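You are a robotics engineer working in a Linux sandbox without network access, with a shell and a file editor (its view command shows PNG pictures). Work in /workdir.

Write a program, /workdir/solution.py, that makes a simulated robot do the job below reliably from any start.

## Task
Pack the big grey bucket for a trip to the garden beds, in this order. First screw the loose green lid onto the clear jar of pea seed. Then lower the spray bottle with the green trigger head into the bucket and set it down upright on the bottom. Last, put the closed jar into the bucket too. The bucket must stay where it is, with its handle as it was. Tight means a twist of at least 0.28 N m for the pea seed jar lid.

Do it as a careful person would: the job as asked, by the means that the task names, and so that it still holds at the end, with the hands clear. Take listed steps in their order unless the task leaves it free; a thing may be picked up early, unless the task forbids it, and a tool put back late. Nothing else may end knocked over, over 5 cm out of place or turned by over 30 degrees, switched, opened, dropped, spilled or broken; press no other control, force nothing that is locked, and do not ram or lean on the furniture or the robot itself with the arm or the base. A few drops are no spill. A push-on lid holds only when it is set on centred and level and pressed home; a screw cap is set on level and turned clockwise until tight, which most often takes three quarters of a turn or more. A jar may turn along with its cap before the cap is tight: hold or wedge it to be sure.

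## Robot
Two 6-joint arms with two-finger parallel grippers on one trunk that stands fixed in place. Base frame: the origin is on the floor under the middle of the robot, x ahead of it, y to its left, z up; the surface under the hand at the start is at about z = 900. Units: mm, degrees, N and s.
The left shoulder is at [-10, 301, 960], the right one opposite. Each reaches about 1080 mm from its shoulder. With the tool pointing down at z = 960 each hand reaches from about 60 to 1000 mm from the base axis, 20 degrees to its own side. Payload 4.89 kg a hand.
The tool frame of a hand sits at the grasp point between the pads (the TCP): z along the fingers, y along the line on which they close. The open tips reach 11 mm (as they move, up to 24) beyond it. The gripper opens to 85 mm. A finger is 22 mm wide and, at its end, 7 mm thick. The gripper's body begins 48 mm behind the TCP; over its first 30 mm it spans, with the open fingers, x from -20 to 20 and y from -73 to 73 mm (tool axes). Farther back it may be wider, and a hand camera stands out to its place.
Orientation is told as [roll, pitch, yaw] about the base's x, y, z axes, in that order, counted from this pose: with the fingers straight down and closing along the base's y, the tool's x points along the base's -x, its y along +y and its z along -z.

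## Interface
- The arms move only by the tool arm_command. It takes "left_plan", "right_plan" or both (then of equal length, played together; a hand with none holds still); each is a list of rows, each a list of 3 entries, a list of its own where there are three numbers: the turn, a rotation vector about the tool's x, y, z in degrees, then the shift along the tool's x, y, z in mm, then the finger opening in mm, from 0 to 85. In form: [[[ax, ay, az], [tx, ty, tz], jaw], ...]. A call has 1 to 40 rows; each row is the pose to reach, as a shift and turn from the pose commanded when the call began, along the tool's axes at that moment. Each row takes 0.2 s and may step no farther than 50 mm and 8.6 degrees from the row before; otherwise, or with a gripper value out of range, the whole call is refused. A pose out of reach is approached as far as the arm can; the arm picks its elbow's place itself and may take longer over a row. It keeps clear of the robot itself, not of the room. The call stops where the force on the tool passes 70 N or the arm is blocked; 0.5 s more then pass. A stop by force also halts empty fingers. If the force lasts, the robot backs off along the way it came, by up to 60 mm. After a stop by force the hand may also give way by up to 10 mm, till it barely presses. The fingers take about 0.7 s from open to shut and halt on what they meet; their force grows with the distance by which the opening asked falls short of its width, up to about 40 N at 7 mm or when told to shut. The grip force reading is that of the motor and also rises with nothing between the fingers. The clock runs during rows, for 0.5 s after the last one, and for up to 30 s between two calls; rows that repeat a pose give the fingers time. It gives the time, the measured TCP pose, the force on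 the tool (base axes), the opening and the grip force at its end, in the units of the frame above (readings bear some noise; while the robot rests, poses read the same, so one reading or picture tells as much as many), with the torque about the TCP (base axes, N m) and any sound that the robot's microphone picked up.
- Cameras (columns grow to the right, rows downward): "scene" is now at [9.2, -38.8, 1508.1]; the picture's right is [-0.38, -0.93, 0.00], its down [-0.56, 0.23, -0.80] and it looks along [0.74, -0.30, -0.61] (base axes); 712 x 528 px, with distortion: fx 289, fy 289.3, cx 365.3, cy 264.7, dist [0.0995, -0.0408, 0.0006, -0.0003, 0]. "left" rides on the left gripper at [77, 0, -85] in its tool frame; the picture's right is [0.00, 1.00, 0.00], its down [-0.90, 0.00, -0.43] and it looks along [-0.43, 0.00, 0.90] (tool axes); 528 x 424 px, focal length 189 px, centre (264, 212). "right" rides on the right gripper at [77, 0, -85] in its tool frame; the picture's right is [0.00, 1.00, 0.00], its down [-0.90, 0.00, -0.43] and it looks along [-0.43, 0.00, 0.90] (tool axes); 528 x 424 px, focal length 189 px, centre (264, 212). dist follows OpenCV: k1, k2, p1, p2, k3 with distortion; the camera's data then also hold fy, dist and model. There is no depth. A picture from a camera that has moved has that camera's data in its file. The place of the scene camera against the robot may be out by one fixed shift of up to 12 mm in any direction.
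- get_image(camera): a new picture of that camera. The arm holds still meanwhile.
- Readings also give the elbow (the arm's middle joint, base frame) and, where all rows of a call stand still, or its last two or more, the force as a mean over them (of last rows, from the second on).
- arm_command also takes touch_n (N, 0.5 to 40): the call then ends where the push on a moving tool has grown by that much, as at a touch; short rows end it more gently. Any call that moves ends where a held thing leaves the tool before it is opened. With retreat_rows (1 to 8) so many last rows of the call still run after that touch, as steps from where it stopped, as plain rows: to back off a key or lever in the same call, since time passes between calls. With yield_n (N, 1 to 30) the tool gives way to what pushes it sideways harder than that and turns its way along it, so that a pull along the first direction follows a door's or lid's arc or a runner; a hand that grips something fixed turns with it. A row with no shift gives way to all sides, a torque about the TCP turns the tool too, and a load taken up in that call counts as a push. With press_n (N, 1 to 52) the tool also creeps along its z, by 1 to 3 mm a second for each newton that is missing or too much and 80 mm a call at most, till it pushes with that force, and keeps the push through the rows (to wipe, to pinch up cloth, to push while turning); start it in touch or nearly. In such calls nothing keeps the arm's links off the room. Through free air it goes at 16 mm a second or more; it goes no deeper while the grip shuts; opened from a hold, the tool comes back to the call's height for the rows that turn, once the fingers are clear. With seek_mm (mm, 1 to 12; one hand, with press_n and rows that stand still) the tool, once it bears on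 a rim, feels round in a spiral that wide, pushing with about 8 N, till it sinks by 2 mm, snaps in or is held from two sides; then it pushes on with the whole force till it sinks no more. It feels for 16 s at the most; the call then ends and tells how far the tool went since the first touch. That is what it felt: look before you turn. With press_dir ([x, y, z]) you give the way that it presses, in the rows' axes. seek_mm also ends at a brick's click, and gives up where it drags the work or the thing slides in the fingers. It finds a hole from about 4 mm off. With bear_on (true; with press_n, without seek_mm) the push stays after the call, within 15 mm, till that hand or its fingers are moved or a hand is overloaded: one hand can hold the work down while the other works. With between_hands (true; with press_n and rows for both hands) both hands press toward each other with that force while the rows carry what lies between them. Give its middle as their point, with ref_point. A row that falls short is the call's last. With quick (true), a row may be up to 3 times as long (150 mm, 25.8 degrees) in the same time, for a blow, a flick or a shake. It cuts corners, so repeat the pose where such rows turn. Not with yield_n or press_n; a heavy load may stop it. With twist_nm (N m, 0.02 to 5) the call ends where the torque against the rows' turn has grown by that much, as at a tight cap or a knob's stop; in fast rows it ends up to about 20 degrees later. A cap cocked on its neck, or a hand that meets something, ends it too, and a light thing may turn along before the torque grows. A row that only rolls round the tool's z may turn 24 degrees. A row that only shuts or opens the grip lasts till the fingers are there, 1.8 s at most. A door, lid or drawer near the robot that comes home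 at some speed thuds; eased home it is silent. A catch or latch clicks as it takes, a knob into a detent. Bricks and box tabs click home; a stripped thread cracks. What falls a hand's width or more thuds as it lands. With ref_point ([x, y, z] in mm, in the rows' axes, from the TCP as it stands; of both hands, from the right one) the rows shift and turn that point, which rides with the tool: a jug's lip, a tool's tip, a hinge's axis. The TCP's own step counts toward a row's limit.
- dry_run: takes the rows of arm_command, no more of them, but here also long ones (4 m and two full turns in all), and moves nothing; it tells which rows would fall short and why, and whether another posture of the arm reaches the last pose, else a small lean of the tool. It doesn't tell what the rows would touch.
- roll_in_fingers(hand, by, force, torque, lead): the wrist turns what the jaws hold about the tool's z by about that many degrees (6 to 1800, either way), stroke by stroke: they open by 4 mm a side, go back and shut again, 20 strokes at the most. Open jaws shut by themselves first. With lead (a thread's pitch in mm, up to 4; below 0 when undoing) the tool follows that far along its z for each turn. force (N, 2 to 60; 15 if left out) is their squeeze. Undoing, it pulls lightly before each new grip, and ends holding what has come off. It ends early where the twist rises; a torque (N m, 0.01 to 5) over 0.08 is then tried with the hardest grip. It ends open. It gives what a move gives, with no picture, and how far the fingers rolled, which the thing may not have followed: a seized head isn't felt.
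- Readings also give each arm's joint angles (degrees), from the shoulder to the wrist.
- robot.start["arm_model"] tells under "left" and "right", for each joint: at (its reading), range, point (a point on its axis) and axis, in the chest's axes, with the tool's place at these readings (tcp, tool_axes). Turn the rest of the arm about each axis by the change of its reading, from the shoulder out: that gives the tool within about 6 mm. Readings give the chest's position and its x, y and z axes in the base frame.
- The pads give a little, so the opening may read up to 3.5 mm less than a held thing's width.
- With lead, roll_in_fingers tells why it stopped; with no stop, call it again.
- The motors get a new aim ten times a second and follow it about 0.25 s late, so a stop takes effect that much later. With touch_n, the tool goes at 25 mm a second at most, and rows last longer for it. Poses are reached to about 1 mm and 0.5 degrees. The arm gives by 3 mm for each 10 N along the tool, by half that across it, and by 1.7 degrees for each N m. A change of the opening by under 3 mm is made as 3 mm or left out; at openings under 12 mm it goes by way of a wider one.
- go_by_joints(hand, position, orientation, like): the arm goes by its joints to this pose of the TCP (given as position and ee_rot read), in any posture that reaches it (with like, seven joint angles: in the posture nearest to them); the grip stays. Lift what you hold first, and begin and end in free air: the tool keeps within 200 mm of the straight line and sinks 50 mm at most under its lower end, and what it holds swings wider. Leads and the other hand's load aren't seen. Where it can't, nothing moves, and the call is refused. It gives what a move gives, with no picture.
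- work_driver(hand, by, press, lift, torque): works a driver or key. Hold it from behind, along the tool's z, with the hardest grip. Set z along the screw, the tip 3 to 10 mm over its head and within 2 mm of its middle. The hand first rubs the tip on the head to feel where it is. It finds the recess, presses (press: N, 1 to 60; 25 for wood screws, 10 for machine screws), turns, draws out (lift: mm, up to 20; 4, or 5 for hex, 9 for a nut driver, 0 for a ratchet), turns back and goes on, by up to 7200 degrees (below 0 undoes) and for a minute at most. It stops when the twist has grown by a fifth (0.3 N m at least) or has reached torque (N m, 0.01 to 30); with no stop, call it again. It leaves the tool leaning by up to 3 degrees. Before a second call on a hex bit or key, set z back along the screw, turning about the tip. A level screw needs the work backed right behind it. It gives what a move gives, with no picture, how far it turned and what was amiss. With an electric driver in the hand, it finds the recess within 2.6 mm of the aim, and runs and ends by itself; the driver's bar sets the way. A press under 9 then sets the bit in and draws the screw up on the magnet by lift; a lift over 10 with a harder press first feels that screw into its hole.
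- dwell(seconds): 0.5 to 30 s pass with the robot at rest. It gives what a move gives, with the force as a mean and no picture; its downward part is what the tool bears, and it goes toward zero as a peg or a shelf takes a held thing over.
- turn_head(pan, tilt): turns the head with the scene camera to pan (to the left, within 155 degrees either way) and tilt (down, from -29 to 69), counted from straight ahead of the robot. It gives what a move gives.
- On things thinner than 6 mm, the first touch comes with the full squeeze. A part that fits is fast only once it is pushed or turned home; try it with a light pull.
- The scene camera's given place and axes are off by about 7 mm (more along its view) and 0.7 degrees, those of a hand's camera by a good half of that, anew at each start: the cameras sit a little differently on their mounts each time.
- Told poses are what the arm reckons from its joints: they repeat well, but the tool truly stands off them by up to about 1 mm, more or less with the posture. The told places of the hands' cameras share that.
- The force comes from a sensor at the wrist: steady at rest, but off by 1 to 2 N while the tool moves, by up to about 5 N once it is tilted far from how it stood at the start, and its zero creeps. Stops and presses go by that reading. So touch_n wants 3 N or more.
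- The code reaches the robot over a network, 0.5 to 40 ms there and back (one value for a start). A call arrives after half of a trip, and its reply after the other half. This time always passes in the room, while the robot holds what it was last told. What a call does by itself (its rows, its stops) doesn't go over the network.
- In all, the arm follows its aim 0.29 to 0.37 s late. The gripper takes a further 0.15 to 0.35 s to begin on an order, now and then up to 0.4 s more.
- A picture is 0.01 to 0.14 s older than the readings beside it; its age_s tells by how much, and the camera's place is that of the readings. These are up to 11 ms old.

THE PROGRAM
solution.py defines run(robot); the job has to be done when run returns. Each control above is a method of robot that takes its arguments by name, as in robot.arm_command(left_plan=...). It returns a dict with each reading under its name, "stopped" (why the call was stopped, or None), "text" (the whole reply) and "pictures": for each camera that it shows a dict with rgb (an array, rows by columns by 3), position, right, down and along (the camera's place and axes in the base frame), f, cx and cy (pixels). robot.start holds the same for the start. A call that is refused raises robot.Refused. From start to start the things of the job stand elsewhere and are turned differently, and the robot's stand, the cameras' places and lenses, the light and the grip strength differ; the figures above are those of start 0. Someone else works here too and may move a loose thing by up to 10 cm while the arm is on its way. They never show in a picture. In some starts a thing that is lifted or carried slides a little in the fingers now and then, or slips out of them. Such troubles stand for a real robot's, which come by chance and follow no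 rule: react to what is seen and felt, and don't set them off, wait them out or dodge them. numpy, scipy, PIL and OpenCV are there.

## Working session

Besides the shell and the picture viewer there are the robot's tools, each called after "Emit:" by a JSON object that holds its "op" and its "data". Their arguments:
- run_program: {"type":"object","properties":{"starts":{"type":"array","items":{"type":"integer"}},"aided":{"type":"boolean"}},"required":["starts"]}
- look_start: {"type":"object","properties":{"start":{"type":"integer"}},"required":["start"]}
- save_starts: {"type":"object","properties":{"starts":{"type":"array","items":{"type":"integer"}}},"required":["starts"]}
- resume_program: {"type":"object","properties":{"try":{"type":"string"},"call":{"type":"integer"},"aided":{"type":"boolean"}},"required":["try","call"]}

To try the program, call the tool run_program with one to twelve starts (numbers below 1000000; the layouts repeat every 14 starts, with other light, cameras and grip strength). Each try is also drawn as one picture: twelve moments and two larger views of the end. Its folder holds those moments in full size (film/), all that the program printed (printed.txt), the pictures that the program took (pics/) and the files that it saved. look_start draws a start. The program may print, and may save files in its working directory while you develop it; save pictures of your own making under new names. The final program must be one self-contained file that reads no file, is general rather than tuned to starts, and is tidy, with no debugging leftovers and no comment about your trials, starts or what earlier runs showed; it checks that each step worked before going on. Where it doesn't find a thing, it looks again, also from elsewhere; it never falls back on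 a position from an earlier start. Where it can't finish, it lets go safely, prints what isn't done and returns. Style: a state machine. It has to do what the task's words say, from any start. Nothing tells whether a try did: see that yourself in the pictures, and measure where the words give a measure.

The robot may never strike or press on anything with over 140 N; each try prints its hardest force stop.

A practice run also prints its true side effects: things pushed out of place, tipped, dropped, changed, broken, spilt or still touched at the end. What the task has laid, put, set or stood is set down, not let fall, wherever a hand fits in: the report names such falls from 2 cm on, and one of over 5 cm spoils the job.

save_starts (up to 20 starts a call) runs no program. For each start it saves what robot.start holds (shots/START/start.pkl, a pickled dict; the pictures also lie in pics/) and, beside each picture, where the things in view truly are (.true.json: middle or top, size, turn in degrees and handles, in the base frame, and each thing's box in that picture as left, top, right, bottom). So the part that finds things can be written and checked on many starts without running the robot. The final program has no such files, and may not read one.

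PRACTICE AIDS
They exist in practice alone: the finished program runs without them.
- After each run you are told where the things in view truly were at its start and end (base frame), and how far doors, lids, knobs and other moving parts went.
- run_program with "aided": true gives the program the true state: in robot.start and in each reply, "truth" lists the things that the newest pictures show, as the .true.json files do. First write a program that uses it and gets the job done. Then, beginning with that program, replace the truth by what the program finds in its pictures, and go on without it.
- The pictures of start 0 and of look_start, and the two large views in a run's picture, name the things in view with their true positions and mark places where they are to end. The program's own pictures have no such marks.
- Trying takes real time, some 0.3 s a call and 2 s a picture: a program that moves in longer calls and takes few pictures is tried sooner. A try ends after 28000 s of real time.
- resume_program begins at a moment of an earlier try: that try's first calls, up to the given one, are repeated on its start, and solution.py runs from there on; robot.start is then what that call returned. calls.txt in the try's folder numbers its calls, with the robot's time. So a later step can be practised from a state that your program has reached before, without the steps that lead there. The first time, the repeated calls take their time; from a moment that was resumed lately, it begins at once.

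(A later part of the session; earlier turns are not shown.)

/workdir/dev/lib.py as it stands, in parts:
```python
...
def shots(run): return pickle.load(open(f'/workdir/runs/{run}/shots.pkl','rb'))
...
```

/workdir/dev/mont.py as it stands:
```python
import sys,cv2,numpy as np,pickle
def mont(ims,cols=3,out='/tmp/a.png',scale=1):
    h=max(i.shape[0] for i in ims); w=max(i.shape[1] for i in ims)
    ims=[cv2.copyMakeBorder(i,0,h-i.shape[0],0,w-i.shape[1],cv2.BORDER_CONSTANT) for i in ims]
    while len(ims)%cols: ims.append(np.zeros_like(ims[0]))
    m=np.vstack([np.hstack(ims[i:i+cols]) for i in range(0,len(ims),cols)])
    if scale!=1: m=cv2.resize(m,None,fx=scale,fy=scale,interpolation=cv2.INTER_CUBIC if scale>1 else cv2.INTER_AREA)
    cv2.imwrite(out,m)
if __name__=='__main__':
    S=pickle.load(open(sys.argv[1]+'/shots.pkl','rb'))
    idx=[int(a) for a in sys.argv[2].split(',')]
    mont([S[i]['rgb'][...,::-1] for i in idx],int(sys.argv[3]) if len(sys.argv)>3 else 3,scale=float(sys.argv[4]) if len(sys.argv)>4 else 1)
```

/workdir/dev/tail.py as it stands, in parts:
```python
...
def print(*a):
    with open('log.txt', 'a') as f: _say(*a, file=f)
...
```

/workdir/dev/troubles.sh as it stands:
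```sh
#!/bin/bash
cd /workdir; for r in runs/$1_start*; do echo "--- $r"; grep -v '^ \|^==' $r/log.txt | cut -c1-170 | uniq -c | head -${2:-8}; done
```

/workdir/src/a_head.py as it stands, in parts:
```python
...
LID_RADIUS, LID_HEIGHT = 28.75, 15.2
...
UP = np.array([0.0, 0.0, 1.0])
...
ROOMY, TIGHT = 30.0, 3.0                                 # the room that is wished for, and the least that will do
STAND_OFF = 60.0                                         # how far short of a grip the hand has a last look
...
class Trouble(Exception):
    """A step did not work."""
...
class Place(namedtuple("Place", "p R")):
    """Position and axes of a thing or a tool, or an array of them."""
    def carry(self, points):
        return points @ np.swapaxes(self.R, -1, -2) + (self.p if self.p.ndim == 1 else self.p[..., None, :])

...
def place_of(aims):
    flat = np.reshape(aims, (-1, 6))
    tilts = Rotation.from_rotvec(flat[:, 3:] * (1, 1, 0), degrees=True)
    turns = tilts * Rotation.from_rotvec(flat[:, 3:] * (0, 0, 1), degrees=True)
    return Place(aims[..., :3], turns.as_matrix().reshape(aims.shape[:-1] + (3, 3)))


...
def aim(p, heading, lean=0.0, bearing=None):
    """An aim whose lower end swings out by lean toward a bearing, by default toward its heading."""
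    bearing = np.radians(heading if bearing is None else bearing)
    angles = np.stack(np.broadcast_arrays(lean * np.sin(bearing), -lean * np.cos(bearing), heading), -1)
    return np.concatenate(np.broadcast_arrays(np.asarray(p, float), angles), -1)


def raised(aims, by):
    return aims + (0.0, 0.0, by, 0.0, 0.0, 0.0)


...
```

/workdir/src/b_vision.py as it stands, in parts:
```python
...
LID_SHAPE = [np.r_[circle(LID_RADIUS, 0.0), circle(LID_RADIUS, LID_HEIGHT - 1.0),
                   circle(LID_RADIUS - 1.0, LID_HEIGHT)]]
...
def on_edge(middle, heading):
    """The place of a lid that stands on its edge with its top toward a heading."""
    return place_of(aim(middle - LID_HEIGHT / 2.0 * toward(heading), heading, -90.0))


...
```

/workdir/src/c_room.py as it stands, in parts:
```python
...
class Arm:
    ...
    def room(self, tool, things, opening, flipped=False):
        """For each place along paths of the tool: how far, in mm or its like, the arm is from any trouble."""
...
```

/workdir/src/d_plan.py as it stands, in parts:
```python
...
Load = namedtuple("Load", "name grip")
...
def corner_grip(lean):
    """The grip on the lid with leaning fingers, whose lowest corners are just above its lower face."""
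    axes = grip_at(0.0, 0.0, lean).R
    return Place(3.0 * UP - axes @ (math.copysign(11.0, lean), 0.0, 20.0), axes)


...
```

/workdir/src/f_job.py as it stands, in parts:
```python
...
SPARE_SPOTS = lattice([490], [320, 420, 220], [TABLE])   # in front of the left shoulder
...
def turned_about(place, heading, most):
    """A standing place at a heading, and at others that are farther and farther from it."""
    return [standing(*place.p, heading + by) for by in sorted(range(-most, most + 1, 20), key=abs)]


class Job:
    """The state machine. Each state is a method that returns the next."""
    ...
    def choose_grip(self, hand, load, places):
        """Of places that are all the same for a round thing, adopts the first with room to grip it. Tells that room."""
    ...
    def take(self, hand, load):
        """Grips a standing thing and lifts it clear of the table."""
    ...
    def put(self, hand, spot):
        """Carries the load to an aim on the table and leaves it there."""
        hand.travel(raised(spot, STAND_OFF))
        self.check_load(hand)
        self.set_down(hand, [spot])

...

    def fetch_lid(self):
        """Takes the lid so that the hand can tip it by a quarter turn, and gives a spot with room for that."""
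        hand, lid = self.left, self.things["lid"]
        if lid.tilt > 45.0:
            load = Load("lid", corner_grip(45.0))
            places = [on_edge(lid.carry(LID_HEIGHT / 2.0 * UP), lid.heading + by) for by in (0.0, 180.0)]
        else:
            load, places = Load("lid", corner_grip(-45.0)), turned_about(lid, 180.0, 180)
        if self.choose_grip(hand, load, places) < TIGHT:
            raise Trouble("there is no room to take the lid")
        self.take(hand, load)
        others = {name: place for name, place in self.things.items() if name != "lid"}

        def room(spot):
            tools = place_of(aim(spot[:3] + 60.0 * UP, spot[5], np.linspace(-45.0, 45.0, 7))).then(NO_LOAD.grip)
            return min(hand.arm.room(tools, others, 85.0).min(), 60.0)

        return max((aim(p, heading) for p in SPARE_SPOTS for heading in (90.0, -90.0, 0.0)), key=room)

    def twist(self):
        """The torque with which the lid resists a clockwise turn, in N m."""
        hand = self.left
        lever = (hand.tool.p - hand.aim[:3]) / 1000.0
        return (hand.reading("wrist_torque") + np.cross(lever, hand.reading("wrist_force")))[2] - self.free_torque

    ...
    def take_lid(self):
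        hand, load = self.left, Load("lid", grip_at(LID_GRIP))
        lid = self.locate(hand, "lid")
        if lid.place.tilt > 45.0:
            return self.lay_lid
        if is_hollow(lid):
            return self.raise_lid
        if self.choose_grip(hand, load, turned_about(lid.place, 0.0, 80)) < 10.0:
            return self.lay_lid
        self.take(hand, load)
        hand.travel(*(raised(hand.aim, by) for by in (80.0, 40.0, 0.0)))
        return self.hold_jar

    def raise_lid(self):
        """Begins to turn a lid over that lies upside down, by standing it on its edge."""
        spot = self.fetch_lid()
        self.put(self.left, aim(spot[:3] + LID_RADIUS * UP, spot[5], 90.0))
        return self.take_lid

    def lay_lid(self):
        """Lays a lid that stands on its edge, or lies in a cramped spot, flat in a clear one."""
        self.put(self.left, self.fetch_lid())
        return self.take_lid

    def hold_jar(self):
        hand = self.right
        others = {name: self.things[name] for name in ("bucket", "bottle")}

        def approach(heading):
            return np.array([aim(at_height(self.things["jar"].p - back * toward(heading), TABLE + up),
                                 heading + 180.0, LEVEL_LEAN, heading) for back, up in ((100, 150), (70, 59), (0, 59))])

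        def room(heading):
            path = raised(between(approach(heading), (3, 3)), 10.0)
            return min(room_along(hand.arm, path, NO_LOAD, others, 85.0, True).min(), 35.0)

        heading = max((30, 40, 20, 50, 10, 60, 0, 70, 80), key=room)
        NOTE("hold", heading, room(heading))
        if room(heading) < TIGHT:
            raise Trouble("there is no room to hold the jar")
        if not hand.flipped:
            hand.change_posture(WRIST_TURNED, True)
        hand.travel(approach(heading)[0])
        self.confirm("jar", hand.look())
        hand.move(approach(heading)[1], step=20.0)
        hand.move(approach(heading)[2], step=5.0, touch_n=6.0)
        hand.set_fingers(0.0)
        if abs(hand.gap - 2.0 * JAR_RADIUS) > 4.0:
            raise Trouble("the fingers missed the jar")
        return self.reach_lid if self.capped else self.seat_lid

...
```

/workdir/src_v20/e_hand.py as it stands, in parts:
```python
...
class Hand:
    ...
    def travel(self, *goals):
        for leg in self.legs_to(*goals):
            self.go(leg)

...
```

```bash
cd /workdir && dev/troubles.sh 021; cut -c1-190 runs/021_start80/log.txt | sed -n 17,90p | grep -v arm_command
```

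```text
--- runs/021_start78
      1 raise_lid: the left arm was stopped: stopped in row 19 (left hand): the held thing left the tool; the commanded pose is now the measured one
      1 raise_lid: the left arm was stopped: stopped in row 16 (left hand): the held thing left the tool; the commanded pose is now the measured one
      1 raise_lid: the left arm was stopped: stopped in row 6 (left hand): the held thing left the tool; the commanded pose is now the measured one
      1 pack_bottle: the right arm was stopped: stopped in row 6 (right hand): the held thing left the tool; the commanded pose is now the measured one
      1 Done: the lid is tight, and the bottle and the jar stand in the bucket.
--- runs/021_start80
      1 raise_lid: the left arm was stopped: stopped in row 6 (left hand): the held thing left the tool; the commanded pose is now the measured one
      1 raise_lid: the left arm was stopped: stopped in row 16 (left hand): the held thing left the tool; the commanded pose is now the measured one
      1 lay_lid: the left arm was stopped: stopped in row 11 (left hand): the held thing left the tool; the commanded pose is now the measured one
      1 pack_bottle: the bottle slid in the fingers as it was lifted
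      1 pack_jar: the jar slid in the fingers as it was lifted
      1 Done: the lid is tight, and the bottle and the jar stand in the bucket.
--- runs/021_start89
      1 lay_lid: the lid is not in front of the hand
      1 lay_lid: the left arm was stopped: stopped in row 20 (left hand): the held thing left the tool; the commanded pose is now the measured one
      1 lay_lid: the left arm was stopped: stopped in row 10 (left hand): the held thing left the tool; the commanded pose is now the measured one
      1 lay_lid: the left arm was stopped: stopped in row 8 (left hand): the held thing left the tool; the commanded pose is now the measured one
      1 Done: the lid is tight, and the bottle and the jar stand in the bucket.
== take_lid #26 t=60.2
   [11] lid [551.7 279.4   0. ] sup 0.87 err [ 1.7 -0.6  0. ]
   hollow False
== raise_lid #30 t=70.0
   [12] lid [552.6 279.4 160. ] sup 0.83 err [ 2.6 -0.6  0. ]
   grip 57.20 [-1.1 -0.6  0.4] [ 0.1 -0.1  0.1]
   [13] in hand lid gap 57.2 F 34.6 [-1.1 -0.8 -0.2] believed [552.3 279.2 924.6   0.1   0.1 160. ] seen [553.2 278.7 924.   -1.1  -3.3 160. ] sup 0.84 true [550. 279. 924. -90.   0.]
   [14] in hand lid gap 57.2 F 33.8 [ 0.9 -0.3  1. ] believed [490.  320.6 988.8  89.9   0.   90.1] seen [491.1 321.3 990.5  93.2   0.   90.1] sup 0.84 true [489. 313. 953. 179.  93.]
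   [15] in hand lid gap 57.2 F 34.6 [0.6 0.3 1.1] believed [490.2 320.  959.1  90.    0.2  90. ] seen [489.9 319.6 959.4  90.7   0.2  90. ] sup 0.66 true [ 488.  311.  922. -180.   90.]
   touch stopped in row 18 (left hand): the force on the tool changed [489.8 319.7 929.2  90.2   0.3  90.4] 1.10 [0.5 0.1 1.8]
== take_lid #46 t=109.5
   [16] lid [486.7 300.8  90.4] sup 0.72 err [ 0.7 -8.2  0. ]
== lay_lid #49 t=117.5
   [17] lid [486.6 300.2  89.7] sup 0.78 err [ 0.6 -8.8  0. ]
   grip 57.50 [-1.2 -1.2  0.7] [ 0.1 -0.1  0.2]
   [18] in hand lid gap 57.5 F 34.4 [-1.1 -1.4 -0.1] believed [486.6 300.3 953.9 -90.3   0.2  89.8] seen [487.3 300.3 954.1 -88.    0.2  89.8] sup 0.89 true [486. 309. 915. 179.  93.]
   [19] in hand lid gap 57.5 F 34.3 [0.4 0.5 1. ] believed [489.9 319.9 959.9   0.2  -0.2  89.8] seen [490.2 320.  961.    0.4  -0.2  89.8] sup 0.88 true [488. 320. 960. 154. 179.]
   [20] in hand lid gap 57.5 F 34.3 [-0.1  0.1  1. ] believed [489.9 319.9 930.4  -0.1  -0.1  89.9] seen [489.6 319.1 930.8  -0.3  -0.1  89.9] sup 0.84 true [488. 320. 930. 154. 179.]
   touch stopped in row 18 (left hand): the force on the tool changed [490.  320.3 901.1   0.2   0.2  90.2] 1.00 [0.  0.5 1.4]
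== take_lid #64 t=149.5
   [21] lid [489.3 320.7  90.2] sup 0.92 err [ 1.3 -0.3  0. ]
   hollow True
== raise_lid #68 t=158.5
   [22] lid [ 490.2  321.6 -160. ] sup 0.88 err [2.2 0.6 0. ]
   grip 57.20 [-0.9  0.1  0.9] [ 0.  -0.  -0.1]
   [23] in hand lid gap 57.2 F 34.8 [-0.1  0.5  0. ] believed [ 490.5  322.   924.8    0.2   -0.  -160.1] seen [ 491.5  322.2  924.8    1.8   -4.6 -160.1] sup 0.91 true [488. 322. 925. 154. 
   [24] in hand lid gap 56.5 F 32.9 [0.  0.2 1.6] believed [490.1 320.3 987.9  90.   -0.1  90. ] seen [491.1 321.1 989.4  91.7  -0.1  90. ] sup 0.95 true [489. 312. 947.  -4.  86.]
   [25] in hand lid gap 56.5 F 32.8 [0.1 0.5 1.5] believed [489.9 319.5 959.1  90.   -0.2  89.6] seen [489.9 320.1 959.1  89.7  -0.2  89.6] sup 0.93 true [488. 311. 918.  -2.  87.]
   touch stopped in row 18 (left hand): the force on the tool changed [490.3 320.2 929.8  89.7  -0.   90.2] 1.50 [0.4 0.  2.3]
== take_lid #87 t=210.9
   [26] lid [488.3 348.6  90.2] sup 0.92 err [ 1.3 -0.4  0. ]
   hollow True
== raise_lid #90 t=218.9
   [27] lid [488.8 349.  140. ] sup 0.89 err [ 1.8 -0.   0. ]
   grip 56.80 [-1.1  0.   0.3] [ 0.  -0.1  0.1]
   [28] in hand lid gap 56.8 F 35.0 [-1.2 -0.7 -0.3] believed [488.9 348.9 924.6  -0.1  -0.2 139.9] seen [490.6 347.7 924.   -6.6  -8.  139.9] sup 0.92 true [487. 349. 925.  39. 180.]
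raise_lid: the left arm was stopped: stopped in row 6 (left hand): the held thing left the tool; the commanded pose is now the measured one
== recover #99 t=239.1
== survey #105 t=255.0
   [29] bottle [ 506.6 -356.2   35.2] sup 1.00 err [ 0.9 -6.6  1.2]
   [29] jar [454.2 -18.    0. ] sup 1.00 err [ 2.2 -7.   0. ]
   [29] lid [491.3 342.3   0. ] sup 1.00 err [ 5.3 -6.7  0. ]
== measure #107 t=256.0
   [30] jar [452.1 -11.1   0. ] sup 1.00 err [ 0.1 -0.1  0. ]
   [31] bucket [739.3  53.6   0. ] sup 0.73 err [ 0.3 -2.4  0. ]
   [32] bottle [ 505.7 -350.6   33.9] sup 0.65 err [-0.  -1.  -0.1]
== take_lid #115 t=270.8
   [33] lid [487.2 348.4   0. ] sup 0.92 err [ 1.2 -0.6  0. ]
   hollow True
== raise_lid #117 t=273.7
   [34] lid [487.9 349.1 140. ] sup 0.87 err [1.9 0.1 0. ]
   grip 56.50 [-1.5 -0.5  0.6] [ 0.1 -0.1  0.2]
   [35] in hand lid gap 56.5 F 35.4 [-1.3 -0.2 -0.5] believed [487.9 349.  925.3  -0.1   0.  140.1] seen [489.  348.6 924.6  -2.   -2.3 140.1] sup 0.90 true [486. 349. 925.  36. 180.]
   [36] in hand lid gap 56.5 F 35.1 [0.3 1.  0.7] believed [490.  320.  988.9  90.3   0.3  90.1] seen [490.8 320.8 990.9  90.8   0.3  90.1] sup 0.99 true [489. 312. 955.   1.  87.]
   [37] in hand lid gap 56.5 F 34.7 [0.5 0.7 1.2] believed [489.9 319.8 958.7  89.8  -0.3  89.9] seen [489.7 320.  958.5  89.5  -0.3  89.9] sup 0.94 true [488. 311. 923.   0.  88.]
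   touch stopped in row 18 (left hand): the force on the tool changed [490.2 319.8 929.8  90.    0.3  90. ] 1.20 [0.4 0.4 2.2]
== take_lid #133 t=310.7
   [38] lid [495.4 344.6  90. ] sup 0.97 err [ 1.4 -0.4  0. ]
   hollow True
== raise_lid #136 t=318.6
   [39] lid [495.7 344.8 140. ] sup 0.91 err [ 1.7 -0.2  0. ]
   grip 57.20 [-1.7  0.2  0.5] [-0.  -0.1  0.1]
   [40] in hand lid gap 57.2 F 35.0 [-1.3 -0.1 -0.3] believed [495.3 344.1 925.6   0.1  -0.  140.2] seen [496.8 343.2 924.4  -1.8  -2.3 140.2] sup 0.94 true [494. 344. 925. -34. 180.]
raise_lid: the left arm was stopped: stopped in row 16 (left hand): the held thing left the tool; the commanded pose is now the measured one
== recover #145 t=341.6
== survey #151 t=356.3
   [41] bottle [ 506.6 -356.2   35.2] sup 1.00 err [ 0.9 -6.6  1.2]
   [41] jar [454.2 -17.9   0. ] sup 1.00 err [ 2.2 -6.9  0. ]
```

```bash
cd /workdir && cat > /tmp/v.py <<'E'
exec(open('/workdir/dev/lib.py').read())
S=shots('021_start80'); ims=[]
for i in (13,14,18,19,28,40):
    im=S[i]['rgb'][...,::-1]; ims.append(cv2.resize(im[200:360,170:360],None,fx=2.5,fy=2.5,interpolation=cv2.INTER_CUBIC))
mont(ims,3)
E
python3 /tmp/v.py; cut -c1-190 runs/021_start89/log.txt | sed -n 17,75p | grep -v "arm_command\|jar \|bucket\|bottle"
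```

```text
== take_lid #38 t=82.8
   [11] lid [601.1 230.    0. ] sup 0.97 err [ 1.1 -0.   0. ]
   hollow False
== raise_lid #42 t=92.0
   [12] lid [601.6 229.8 120. ] sup 0.94 err [ 1.6 -0.2  0. ]
   grip 56.80 [-2.5 -0.3  0.4] [ 0.1 -0.2  0.3]
   [13] in hand lid gap 56.4 F 33.4 [-2.4 -0.6  0. ] believed [601.3 229.8 925.4  -0.1   0.1 120.1] seen [602.4 230.6 923.4  -3.4  -1.8 120.1] sup 0.90 true [601. 231. 924. -87.   0.]
   [14] in hand lid gap 56.4 F 33.3 [-2.4 -2.4 -0.4] believed [490.2 319.8 989.2 -90.1  -0.4 -89.4] seen [492.1 318.7 990.7 -95.2  -0.4 -89.4] sup 0.91 true [492. 328. 951.  -7.  94.]
   [15] in hand lid gap 56.4 F 33.0 [-2.4 -1.9 -0.2] believed [489.5 320.9 958.5 -89.9   0.6 -90.4] seen [489.6 320.5 958.1 -87.4   0.6 -90.4] sup 0.92 true [489. 331. 920.   3.  88.]
   touch stopped in row 18 (left hand): the force on the tool changed [490.7 320.  928.5 -90.   -0.  -89.9] -0.20 [-2.  -1.7  0.3]
== take_lid #59 t=135.8
   [16] lid [488.5 337.3 -90.3] sup 0.99 err [1.5 7.3 0. ]
== lay_lid #61 t=142.1
   [17] lid [488.4 337.7 -90.7] sup 0.90 err [1.4 7.7 0. ]
   grip 57.60 [ 1.5  1.7 -0.2] [-0.2  0.2  0.2]
   [18] in hand lid gap 57.6 F 33.1 [ 1.5  2.  -0.6] believed [488.4 336.9 953.2  89.9  -1.5 -91.2] seen [489.4 337.7 954.6  91.5  -1.6 -91.2] sup 0.90 true [488. 329. 914.  -1.  90.]
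   [19] in hand lid gap 57.6 F 33.2 [-2.2 -2.2 -0.9] believed [490.1 319.9 960.3   0.   -0.2 -89.9] seen [489.3 318.4 961.3  -0.3  -0.2 -89.9] sup 0.88 true [489. 320. 960. -54. 178.]
   [20] in hand lid gap 57.6 F 33.2 [-2.5 -1.9 -0.8] believed [489.9 320.2 929.2   0.2  -0.2 -90. ] seen [490.1 320.5 929.4   0.2  -0.2 -90. ] sup 0.90 true [490. 322. 929. -54. 179.]
   touch stopped in row 17 (left hand): the force on the tool changed [490.3 319.8 900.7  -0.2   0.3 -90. ] -0.80 [-2.5 -2.   0.2]
== take_lid #75 t=172.4
   [21] lid [490.8 321.4 -90. ] sup 0.95 err [0.8 0.4 0. ]
   hollow True
== raise_lid #77 t=178.5
   [22] lid [ 491.2  322.  -160. ] sup 0.90 err [1.2 1.  0. ]
   grip 56.80 [-0.6  2.1  0.5] [-0.2  0.  -0.2]
   [23] in hand lid gap 56.8 F 33.2 [-0.6  2.5  0.3] believed [ 491.1  322.4  925.7   -0.1    0.2 -160.1] seen [ 491.5  322.5  923.8    0.6   -1.8 -160.1] sup 0.96 true [490. 322. 925. -55. 
   [24] in hand lid gap 56.8 F 33.5 [-2.6 -2.  -1. ] believed [489.9 320.6 988.8 -90.    0.5 -90.6] seen [490.4 320.1 990.2 -89.7   0.5 -90.6] sup 0.93 true [490. 330. 955.  -1.  88.]
   [25] in hand lid gap 56.8 F 33.8 [-2.6 -2.1 -0.6] believed [489.2 320.3 957.8 -89.7  -0.2 -89.6] seen [489.5 319.8 957.6 -88.1  -0.2 -89.6] sup 0.89 true [489. 330. 922.  -1.  88.]
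   touch stopped in row 17 (left hand): the force on the tool changed [490.5 319.4 929.5 -90.1   0.1 -90.2] -0.60 [-3.2 -2.8  0. ]
== take_lid #93 t=216.6
   [26] lid [491.6 293.6 -90.2] sup 0.96 err [0.6 0.6 0. ]
   hollow True
== raise_lid #95 t=222.7
   [27] lid [ 491.6  293.9 -160. ] sup 0.89 err [0.6 0.9 0. ]
   grip 56.80 [-0.6  2.6  1. ] [-0.3  0.1 -0.2]
   [28] in hand lid gap 56.8 F 33.3 [-0.7  2.4  0.1] believed [ 492.1  293.1  924.4   -0.1   -0.1 -160.1] seen [ 492.6  293.5  923.5    0.3   -1.4 -160.1] sup 0.96 true [491. 293. 925.  17. 
   [29] in hand lid gap 56.8 F 33.5 [-2.6 -2.2 -0.9] believed [490.2 320.3 988.9 -89.9  -0.3 -89.8] seen [490.6 320.1 990.3 -90.2  -0.3 -89.8] sup 0.85 true [490. 329. 960. -23.  89.]
   [30] in hand lid gap 56.8 F 33.2 [-2.6 -1.8 -0.8] believed [489.9 319.7 958.5 -90.1  -0.2 -89.9] seen [490.  319.3 958.5 -90.2  -0.2 -89.9] sup 0.90 true [490. 329. 928. -23.  89.]
   touch stopped in row 17 (left hand): the force on the tool changed [490.5 320.1 928.9 -89.9   0.5 -90.4] -0.80 [-2.  -1.6  0.3]
== take_lid #111 t=260.4
   [31] lid [487.9 334.3 -90. ] sup 0.69 err [0.9 7.3 0. ]
== lay_lid #113 t=266.5
   [32] lid NOT FOUND true [487. 327. 896.  20.  94.]
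lay_lid: the lid is not in front of the hand
== recover #116 t=274.1
== survey #122 t=288.1
   [33] lid [473.  341.   90.8] sup 1.00 err [-14.  14.   0.]
== measure #124 t=289.1
== take_lid #135 t=309.2
   [37] lid [487.8 319.4  89.8] sup 0.92 err [ 0.8 -7.6  0. ]
```

View /tmp/a.png

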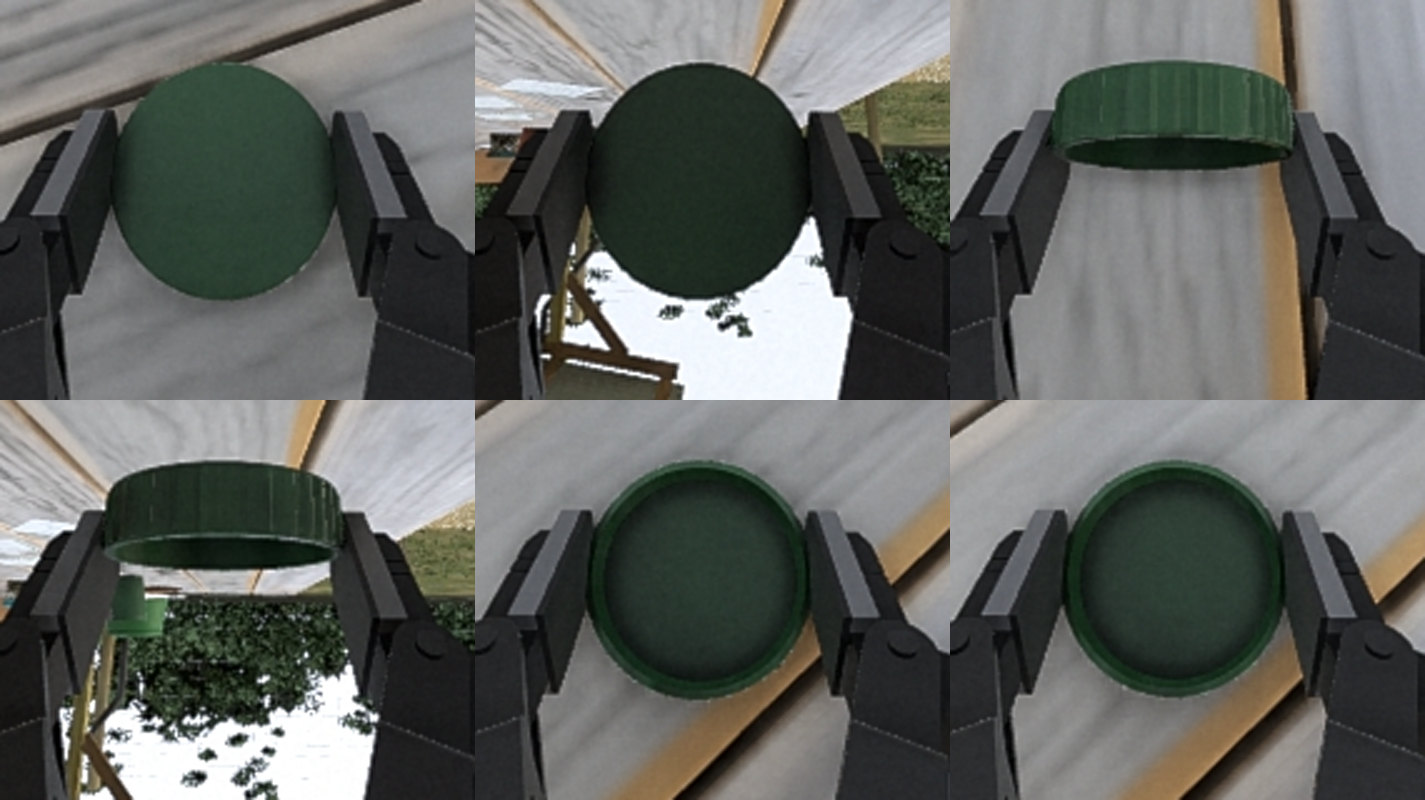

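```bash
cd /workdir && python3 - <<'E'
def sub(path, old, new):
    s=open(path).read(); assert s.count(old)==1,(path,s.count(old),old); open(path,'w').write(s.replace(old,new))
def span(path, a, b, new):
    s=open(path).read(); i=s.index(a); j=s.index(b,i); old=s[i:j]; open(path,'w').write(s[:i]+new+s[j:]); return old
A,V,R,P,H,J=['src/'+n for n in('a_head.py','b_vision.py','c_room.py','d_plan.py','e_hand.py','f_job.py')]
span(J,'    def fetch_lid(self):','    def twist(self):','''    def lay_lid(self, tilt):
        """Takes the lid with leaning fingers and puts it down in a clear spot, tilted from lying level."""
        hand, lid, load = self.left, self.things["lid"], Load("lid", corner_grip(45.0))
        places = turned_about(lid, 0.0, 180)
        if lid.tilt > 45.0:
            places = [on_edge(lid.carry(LID_HEIGHT / 2.0 * UP), lid.heading + by) for by in (0.0, 180.0)]
        if self.choose_grip(hand, load, places) < TIGHT:
            raise Trouble("there is no room to take the lid")
        self.take(hand, load)
        lowest = place_of(aim(np.zeros(3), 0.0, tilt)).carry(LID_SHAPE[0])[:, 2].min()
        spots = [aim(p - lowest * UP, heading, tilt) for p in SPARE_SPOTS for heading in range(90, 271, 15)]
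        self.put(hand, max(spots, key=lambda spot: min(hand.room([raised(spot, 10.0), raised(spot, STAND_OFF)]).min(), ROOMY)))

''')
span(J,'''        if lid.place.tilt > 45.0:
            return self.lay_lid''','''        self.take(hand, load)
        hand.travel(*(raised(hand.aim, by) for by in (80.0''','''        if lid.place.tilt < 45.0 and is_hollow(lid):
            return self.turn_lid_over
        if lid.place.tilt > 45.0 or self.choose_grip(hand, load, turned_about(lid.place, 0.0, 80)) < 10.0:
            return self.shift_lid
''')
span(J,'    def raise_lid(self):','    def hold_jar','''    def turn_lid_over(self):
        self.lay_lid(-124.0)                             # on its edge and past its balance, it settles top up
        return self.take_lid

    def shift_lid(self):
        self.lay_lid(0.0)
        return self.take_lid

''')
sub(P,'Place(3.0 * UP - axes','Place(2.5 * UP - axes')
E
cat > dev/fault_flip.py <<'E'

_hollow = is_hollow; _count = []
def is_hollow(lid):
    _count.append(1); r = _hollow(lid); print('   hollow', r); return r or len(_count) <= 3
Job.hold_jar = lambda self: None
Job.hold_jar.__name__ = 'hold_jar'
E
dev/build.sh dev dev/fault_flip.py
```

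```text
1463 solution.py
```

Emit:
{"op": "run_program", "data": {"starts": [70,72,76,78,80,89], "aided": true}}

```text
start 70: the program ran to its end; ended at 274 s after 123 calls; force stops 0; side effects: pea jar/cap is still touched; picture: runs/022_start70/film.png
truly, at the start (base frame, mm): pea seed jar middle [421.0, -9.0, 951.0], turned -154.0 degrees; plant mister middle [838.0, -470.0, 1012.0], turned -44.0 degrees; bucket middle [801.0, -117.0, 1032.0], turned -8.0 degrees
truly, at the end (base frame, mm): pea seed jar middle [421.0, -9.0, 951.0], turned -154.0 degrees; plant mister middle [838.0, -470.0, 1012.0], turned -44.0 degrees; bucket middle [801.0, -117.0, 1032.0], turned -8.0 degrees; pea seed jar lid middle [497.0, 357.0, 1012.0], turned -77.0 degrees; late cabbage seed packet middle [718.0, 608.0, 901.0], its own corners [[650.0, 597.0, 903.0], [724.0, 540.0, 903.0], [785.0, 618.0, 900.0], [712.0, 676.0, 900.0]], 100% lying open; ball of twine middle [850.0, 207.0, 935.0], turned -90.0 degrees
truly, parts that move: bucket handle turns from 93 (shut) to -93 (open) degrees: 93 at the start, 93 to 93 on the way, 93 at the end; plant mister trigger turns from 0 (shut) to 20 (open) degrees: -0 at the start, -0 to -0 on the way, -0 at the end

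start 72: the program ran to its end; ended at 256 s after 116 calls; force stops 0; side effects: pea jar/cap is still touched; picture: runs/022_start72/film.png
truly, at the start (base frame, mm): pea seed jar middle [637.0, 13.0, 951.0], turned -99.0 degrees; plant mister middle [617.0, -273.0, 1012.0], turned 100.0 degrees; bucket middle [850.0, -191.0, 1032.0], turned -90.0 degrees; plant mister trigger middle [622.0, -304.0, 1078.0], turned to -0.0 degrees (shut 0.0, open 20.0); bucket handle middle [717.0, -191.0, 1138.0], turned to 93.0 degrees (shut 93.0, open -93.0)
truly, at the end (base frame, mm): pea seed jar middle [637.0, 13.0, 951.0], turned -99.0 degrees; plant mister middle [617.0, -273.0, 1012.0], turned 100.0 degrees; bucket middle [850.0, -191.0, 1032.0], turned -90.0 degrees; pea seed jar lid middle [490.0, 359.0, 1012.0], turned -90.0 degrees; plant mister trigger middle [622.0, -304.0, 1078.0], turned to -0.0 degrees (shut 0.0, open 20.0); late cabbage seed packet middle [768.0, 658.0, 901.0], its own corners [[700.0, 647.0, 903.0], [774.0, 590.0, 903.0], [835.0, 668.0, 900.0], [762.0, 726.0, 900.0]], 100% lying open
truly, parts that move: plant mister trigger turns from 0 (shut) to 20 (open) degrees: -0 at the start, -0 to -0 on the way, -0 at the end; bucket handle turns from 93 (shut) to -93 (open) degrees: 93 at the start, 93 to 93 on the way, 93 at the end

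start 76: the program ran to its end; ended at 258 s after 119 calls; force stops 0; side effects: pea jar/cap is still touched; picture: runs/022_start76/film.png
truly, at the start (base frame, mm): pea seed jar middle [488.0, 49.0, 951.0], turned 6.0 degrees; plant mister middle [502.0, -278.0, 1012.0], turned 50.0 degrees; bucket middle [763.0, 18.0, 1032.0], turned 38.0 degrees; plant mister trigger middle [482.0, -302.0, 1078.0], turned to -0.0 degrees (shut 0.0, open 20.0)
truly, at the end (base frame, mm): pea seed jar middle [488.0, 49.0, 951.0], turned 6.0 degrees; plant mister middle [502.0, -278.0, 1012.0], turned 50.0 degrees; bucket middle [763.0, 18.0, 1032.0], turned 38.0 degrees; pea seed jar lid middle [489.0, 350.0, 1012.0], turned -90.0 degrees; ball of twine middle [767.0, 350.0, 935.0], turned -90.0 degrees; plant mister trigger middle [482.0, -302.0, 1078.0], turned to -0.0 degrees (shut 0.0, open 20.0); late cabbage seed packet middle [718.0, 708.0, 901.0], its own corners [[650.0, 697.0, 903.0], [724.0, 640.0, 903.0], [785.0, 718.0, 900.0], [712.0, 776.0, 900.0]], 100% lying open
truly, parts that move: plant mister trigger turns from 0 (shut) to 20 (open) degrees: -0 at the start, -0 to -0 on the way, -0 at the end; bucket handle turns from 93 (shut) to -93 (open) degrees: 93 at the start, 93 to 93 on the way, 93 at the end

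start 78: the program ran to its end; ended at 257 s after 118 calls; force stops 0; side effects: pea jar/cap is still touched; picture: runs/022_start78/film.png
truly, at the start (base frame, mm): pea seed jar middle [388.0, -61.0, 951.0], turned 116.0 degrees; plant mister middle [659.0, -403.0, 1012.0], turned -132.0 degrees; bucket middle [841.0, -50.0, 1032.0], turned -90.0 degrees; bucket handle middle [708.0, -50.0, 1138.0], turned to 93.0 degrees (shut 93.0, open -93.0)
truly, at the end (base frame, mm): pea seed jar middle [388.0, -61.0, 951.0], turned 116.0 degrees; plant mister middle [659.0, -403.0, 1012.0], turned -132.0 degrees; bucket middle [841.0, -50.0, 1032.0], turned -90.0 degrees; pea seed jar lid middle [487.0, 364.0, 1012.0], turned -131.0 degrees; late cabbage seed packet middle [718.0, 608.0, 901.0], its own corners [[650.0, 597.0, 903.0], [724.0, 540.0, 903.0], [785.0, 618.0, 900.0], [712.0, 676.0, 900.0]], 100% lying open; plant mister trigger middle [680.0, -379.0, 1078.0], turned to -0.0 degrees (shut 0.0, open 20.0); ball of twine middle [891.0, 250.0, 935.0], turned -90.0 degrees
truly, parts that move: bucket handle turns from 93 (shut) to -93 (open) degrees: 93 at the start, 93 to 93 on the way, 93 at the end; plant mister trigger turns from 0 (shut) to 20 (open) degrees: -0 at the start, -0 to -0 on the way, -0 at the end

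start 80: the program ran to its end; ended at 273 s after 130 calls; force stops 0; side effects: pea jar/cap is still touched; picture: runs/022_start80/film.png
truly, at the start (base frame, mm): pea seed jar middle [452.0, -11.0, 951.0], turned 100.0 degrees; plant mister middle [514.0, -344.0, 1012.0], turned -146.0 degrees; bucket middle [739.0, 56.0, 1032.0], turned -83.0 degrees; bucket handle middle [607.0, 40.0, 1138.0], turned to 93.0 degrees (shut 93.0, open -93.0); plant mister trigger middle [540.0, -327.0, 1078.0], turned to -0.0 degrees (shut 0.0, open 20.0)
truly, at the end (base frame, mm): pea seed jar middle [452.0, -11.0, 951.0], turned 100.0 degrees; plant mister middle [514.0, -344.0, 1012.0], turned -146.0 degrees; bucket middle [739.0, 56.0, 1032.0], turned -83.0 degrees; pea seed jar lid middle [486.0, 356.0, 1012.0], turned -158.0 degrees; ball of twine middle [752.0, 350.0, 935.0], turned -90.0 degrees; plant mister trigger middle [540.0, -327.0, 1078.0], turned to -0.0 degrees (shut 0.0, open 20.0); bucket handle middle [607.0, 40.0, 1138.0], turned to 93.0 degrees (shut 93.0, open -93.0); late cabbage seed packet middle [668.0, 708.0, 901.0], its own corners [[600.0, 697.0, 903.0], [674.0, 640.0, 903.0], [735.0, 718.0, 900.0], [662.0, 776.0, 900.0]], 100% lying open
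truly, parts that move: bucket handle turns from 93 (shut) to -93 (open) degrees: 93 at the start, 93 to 93 on the way, 93 at the end; plant mister trigger turns from 0 (shut) to 20 (open) degrees: -0 at the start, -0 to -0 on the way, -0 at the end

start 89: the program ran to its end; ended at 253 s after 117 calls; force stops 0; side effects: pea jar/cap is still touched; picture: runs/022_start89/film.png
truly, at the start (base frame, mm): pea seed jar middle [557.0, 127.0, 951.0], turned -76.0 degrees; plant mister middle [517.0, -338.0, 1012.0], turned -111.0 degrees; bucket middle [774.0, 2.0, 1032.0], turned 0.0 degrees; plant mister trigger middle [528.0, -308.0, 1078.0], turned to -0.0 degrees (shut 0.0, open 20.0)
truly, at the end (base frame, mm): pea seed jar middle [557.0, 127.0, 951.0], turned -76.0 degrees; plant mister middle [517.0, -338.0, 1012.0], turned -111.0 degrees; bucket middle [774.0, 2.0, 1032.0], turned 0.0 degrees; pea seed jar lid middle [487.0, 354.0, 1012.0], turned 90.0 degrees; plant mister trigger middle [528.0, -308.0, 1078.0], turned to -0.0 degrees (shut 0.0, open 20.0); ball of twine middle [850.0, 346.0, 935.0], turned -90.0 degrees; late cabbage seed packet middle [718.0, 658.0, 901.0], its own corners [[650.0, 647.0, 903.0], [724.0, 590.0, 903.0], [785.0, 668.0, 900.0], [712.0, 726.0, 900.0]], 100% lying open
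truly, parts that move: plant mister trigger turns from 0 (shut) to 20 (open) degrees: -0 at the start, -0 to -0 on the way, -0 at the end; bucket handle turns from 93 (shut) to -93 (open) degrees: 93 at the start, 93 to 93 on the way, 93 at the end
```

```bash
cd /workdir && cat dev/troubles.sh && dev/troubles.sh 022; ls runs | tail -20; wc -l src/*.py dev/*.py
```

```text
#!/bin/bash
cd /workdir; for r in runs/$1_start*; do echo "--- $r"; grep -v '^ \|^==' $r/log.txt | cut -c1-170 | uniq -c | head -${2:-8}; done
--- runs/022_start70
--- runs/022_start72
--- runs/022_start76
--- runs/022_start78
--- runs/022_start80
      1 turn_lid_over: the left arm was stopped: stopped in row 1 (left hand): the held thing left the tool; the commanded pose is now the measured one
      1 turn_lid_over: the left arm was stopped: stopped in row 11 (left hand): the held thing left the tool; the commanded pose is now the measured one
--- runs/022_start89
      1 turn_lid_over: the left arm was stopped: stopped in row 10 (left hand): the held thing left the tool; the commanded pose is now the measured one
020_start67
020_start68
020_start69
020_start70
020_start71
020_start72
020_start73
020_start74
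020_start75
020_start76
020_start77
021_start78
021_start80
021_start89
022_start70
022_start72
022_start76
022_start78
022_start80
022_start89
  153 src/a_head.py
  372 src/b_vision.py
  116 src/c_room.py
  125 src/d_plan.py
  145 src/e_hand.py
  477 src/f_job.py
   40 dev/base.py
   27 dev/e1.py
   33 dev/e2.py
   21 dev/e3.py
   35 dev/e4.py
    6 dev/fault_flip.py
   20 dev/geo.py
   36 dev/kin.py
   28 dev/lib.py
   12 dev/mont.py
    4 dev/pre.py
   82 dev/stub.py
   69 dev/tail.py
   19 dev/vis.py
 1820 total
```

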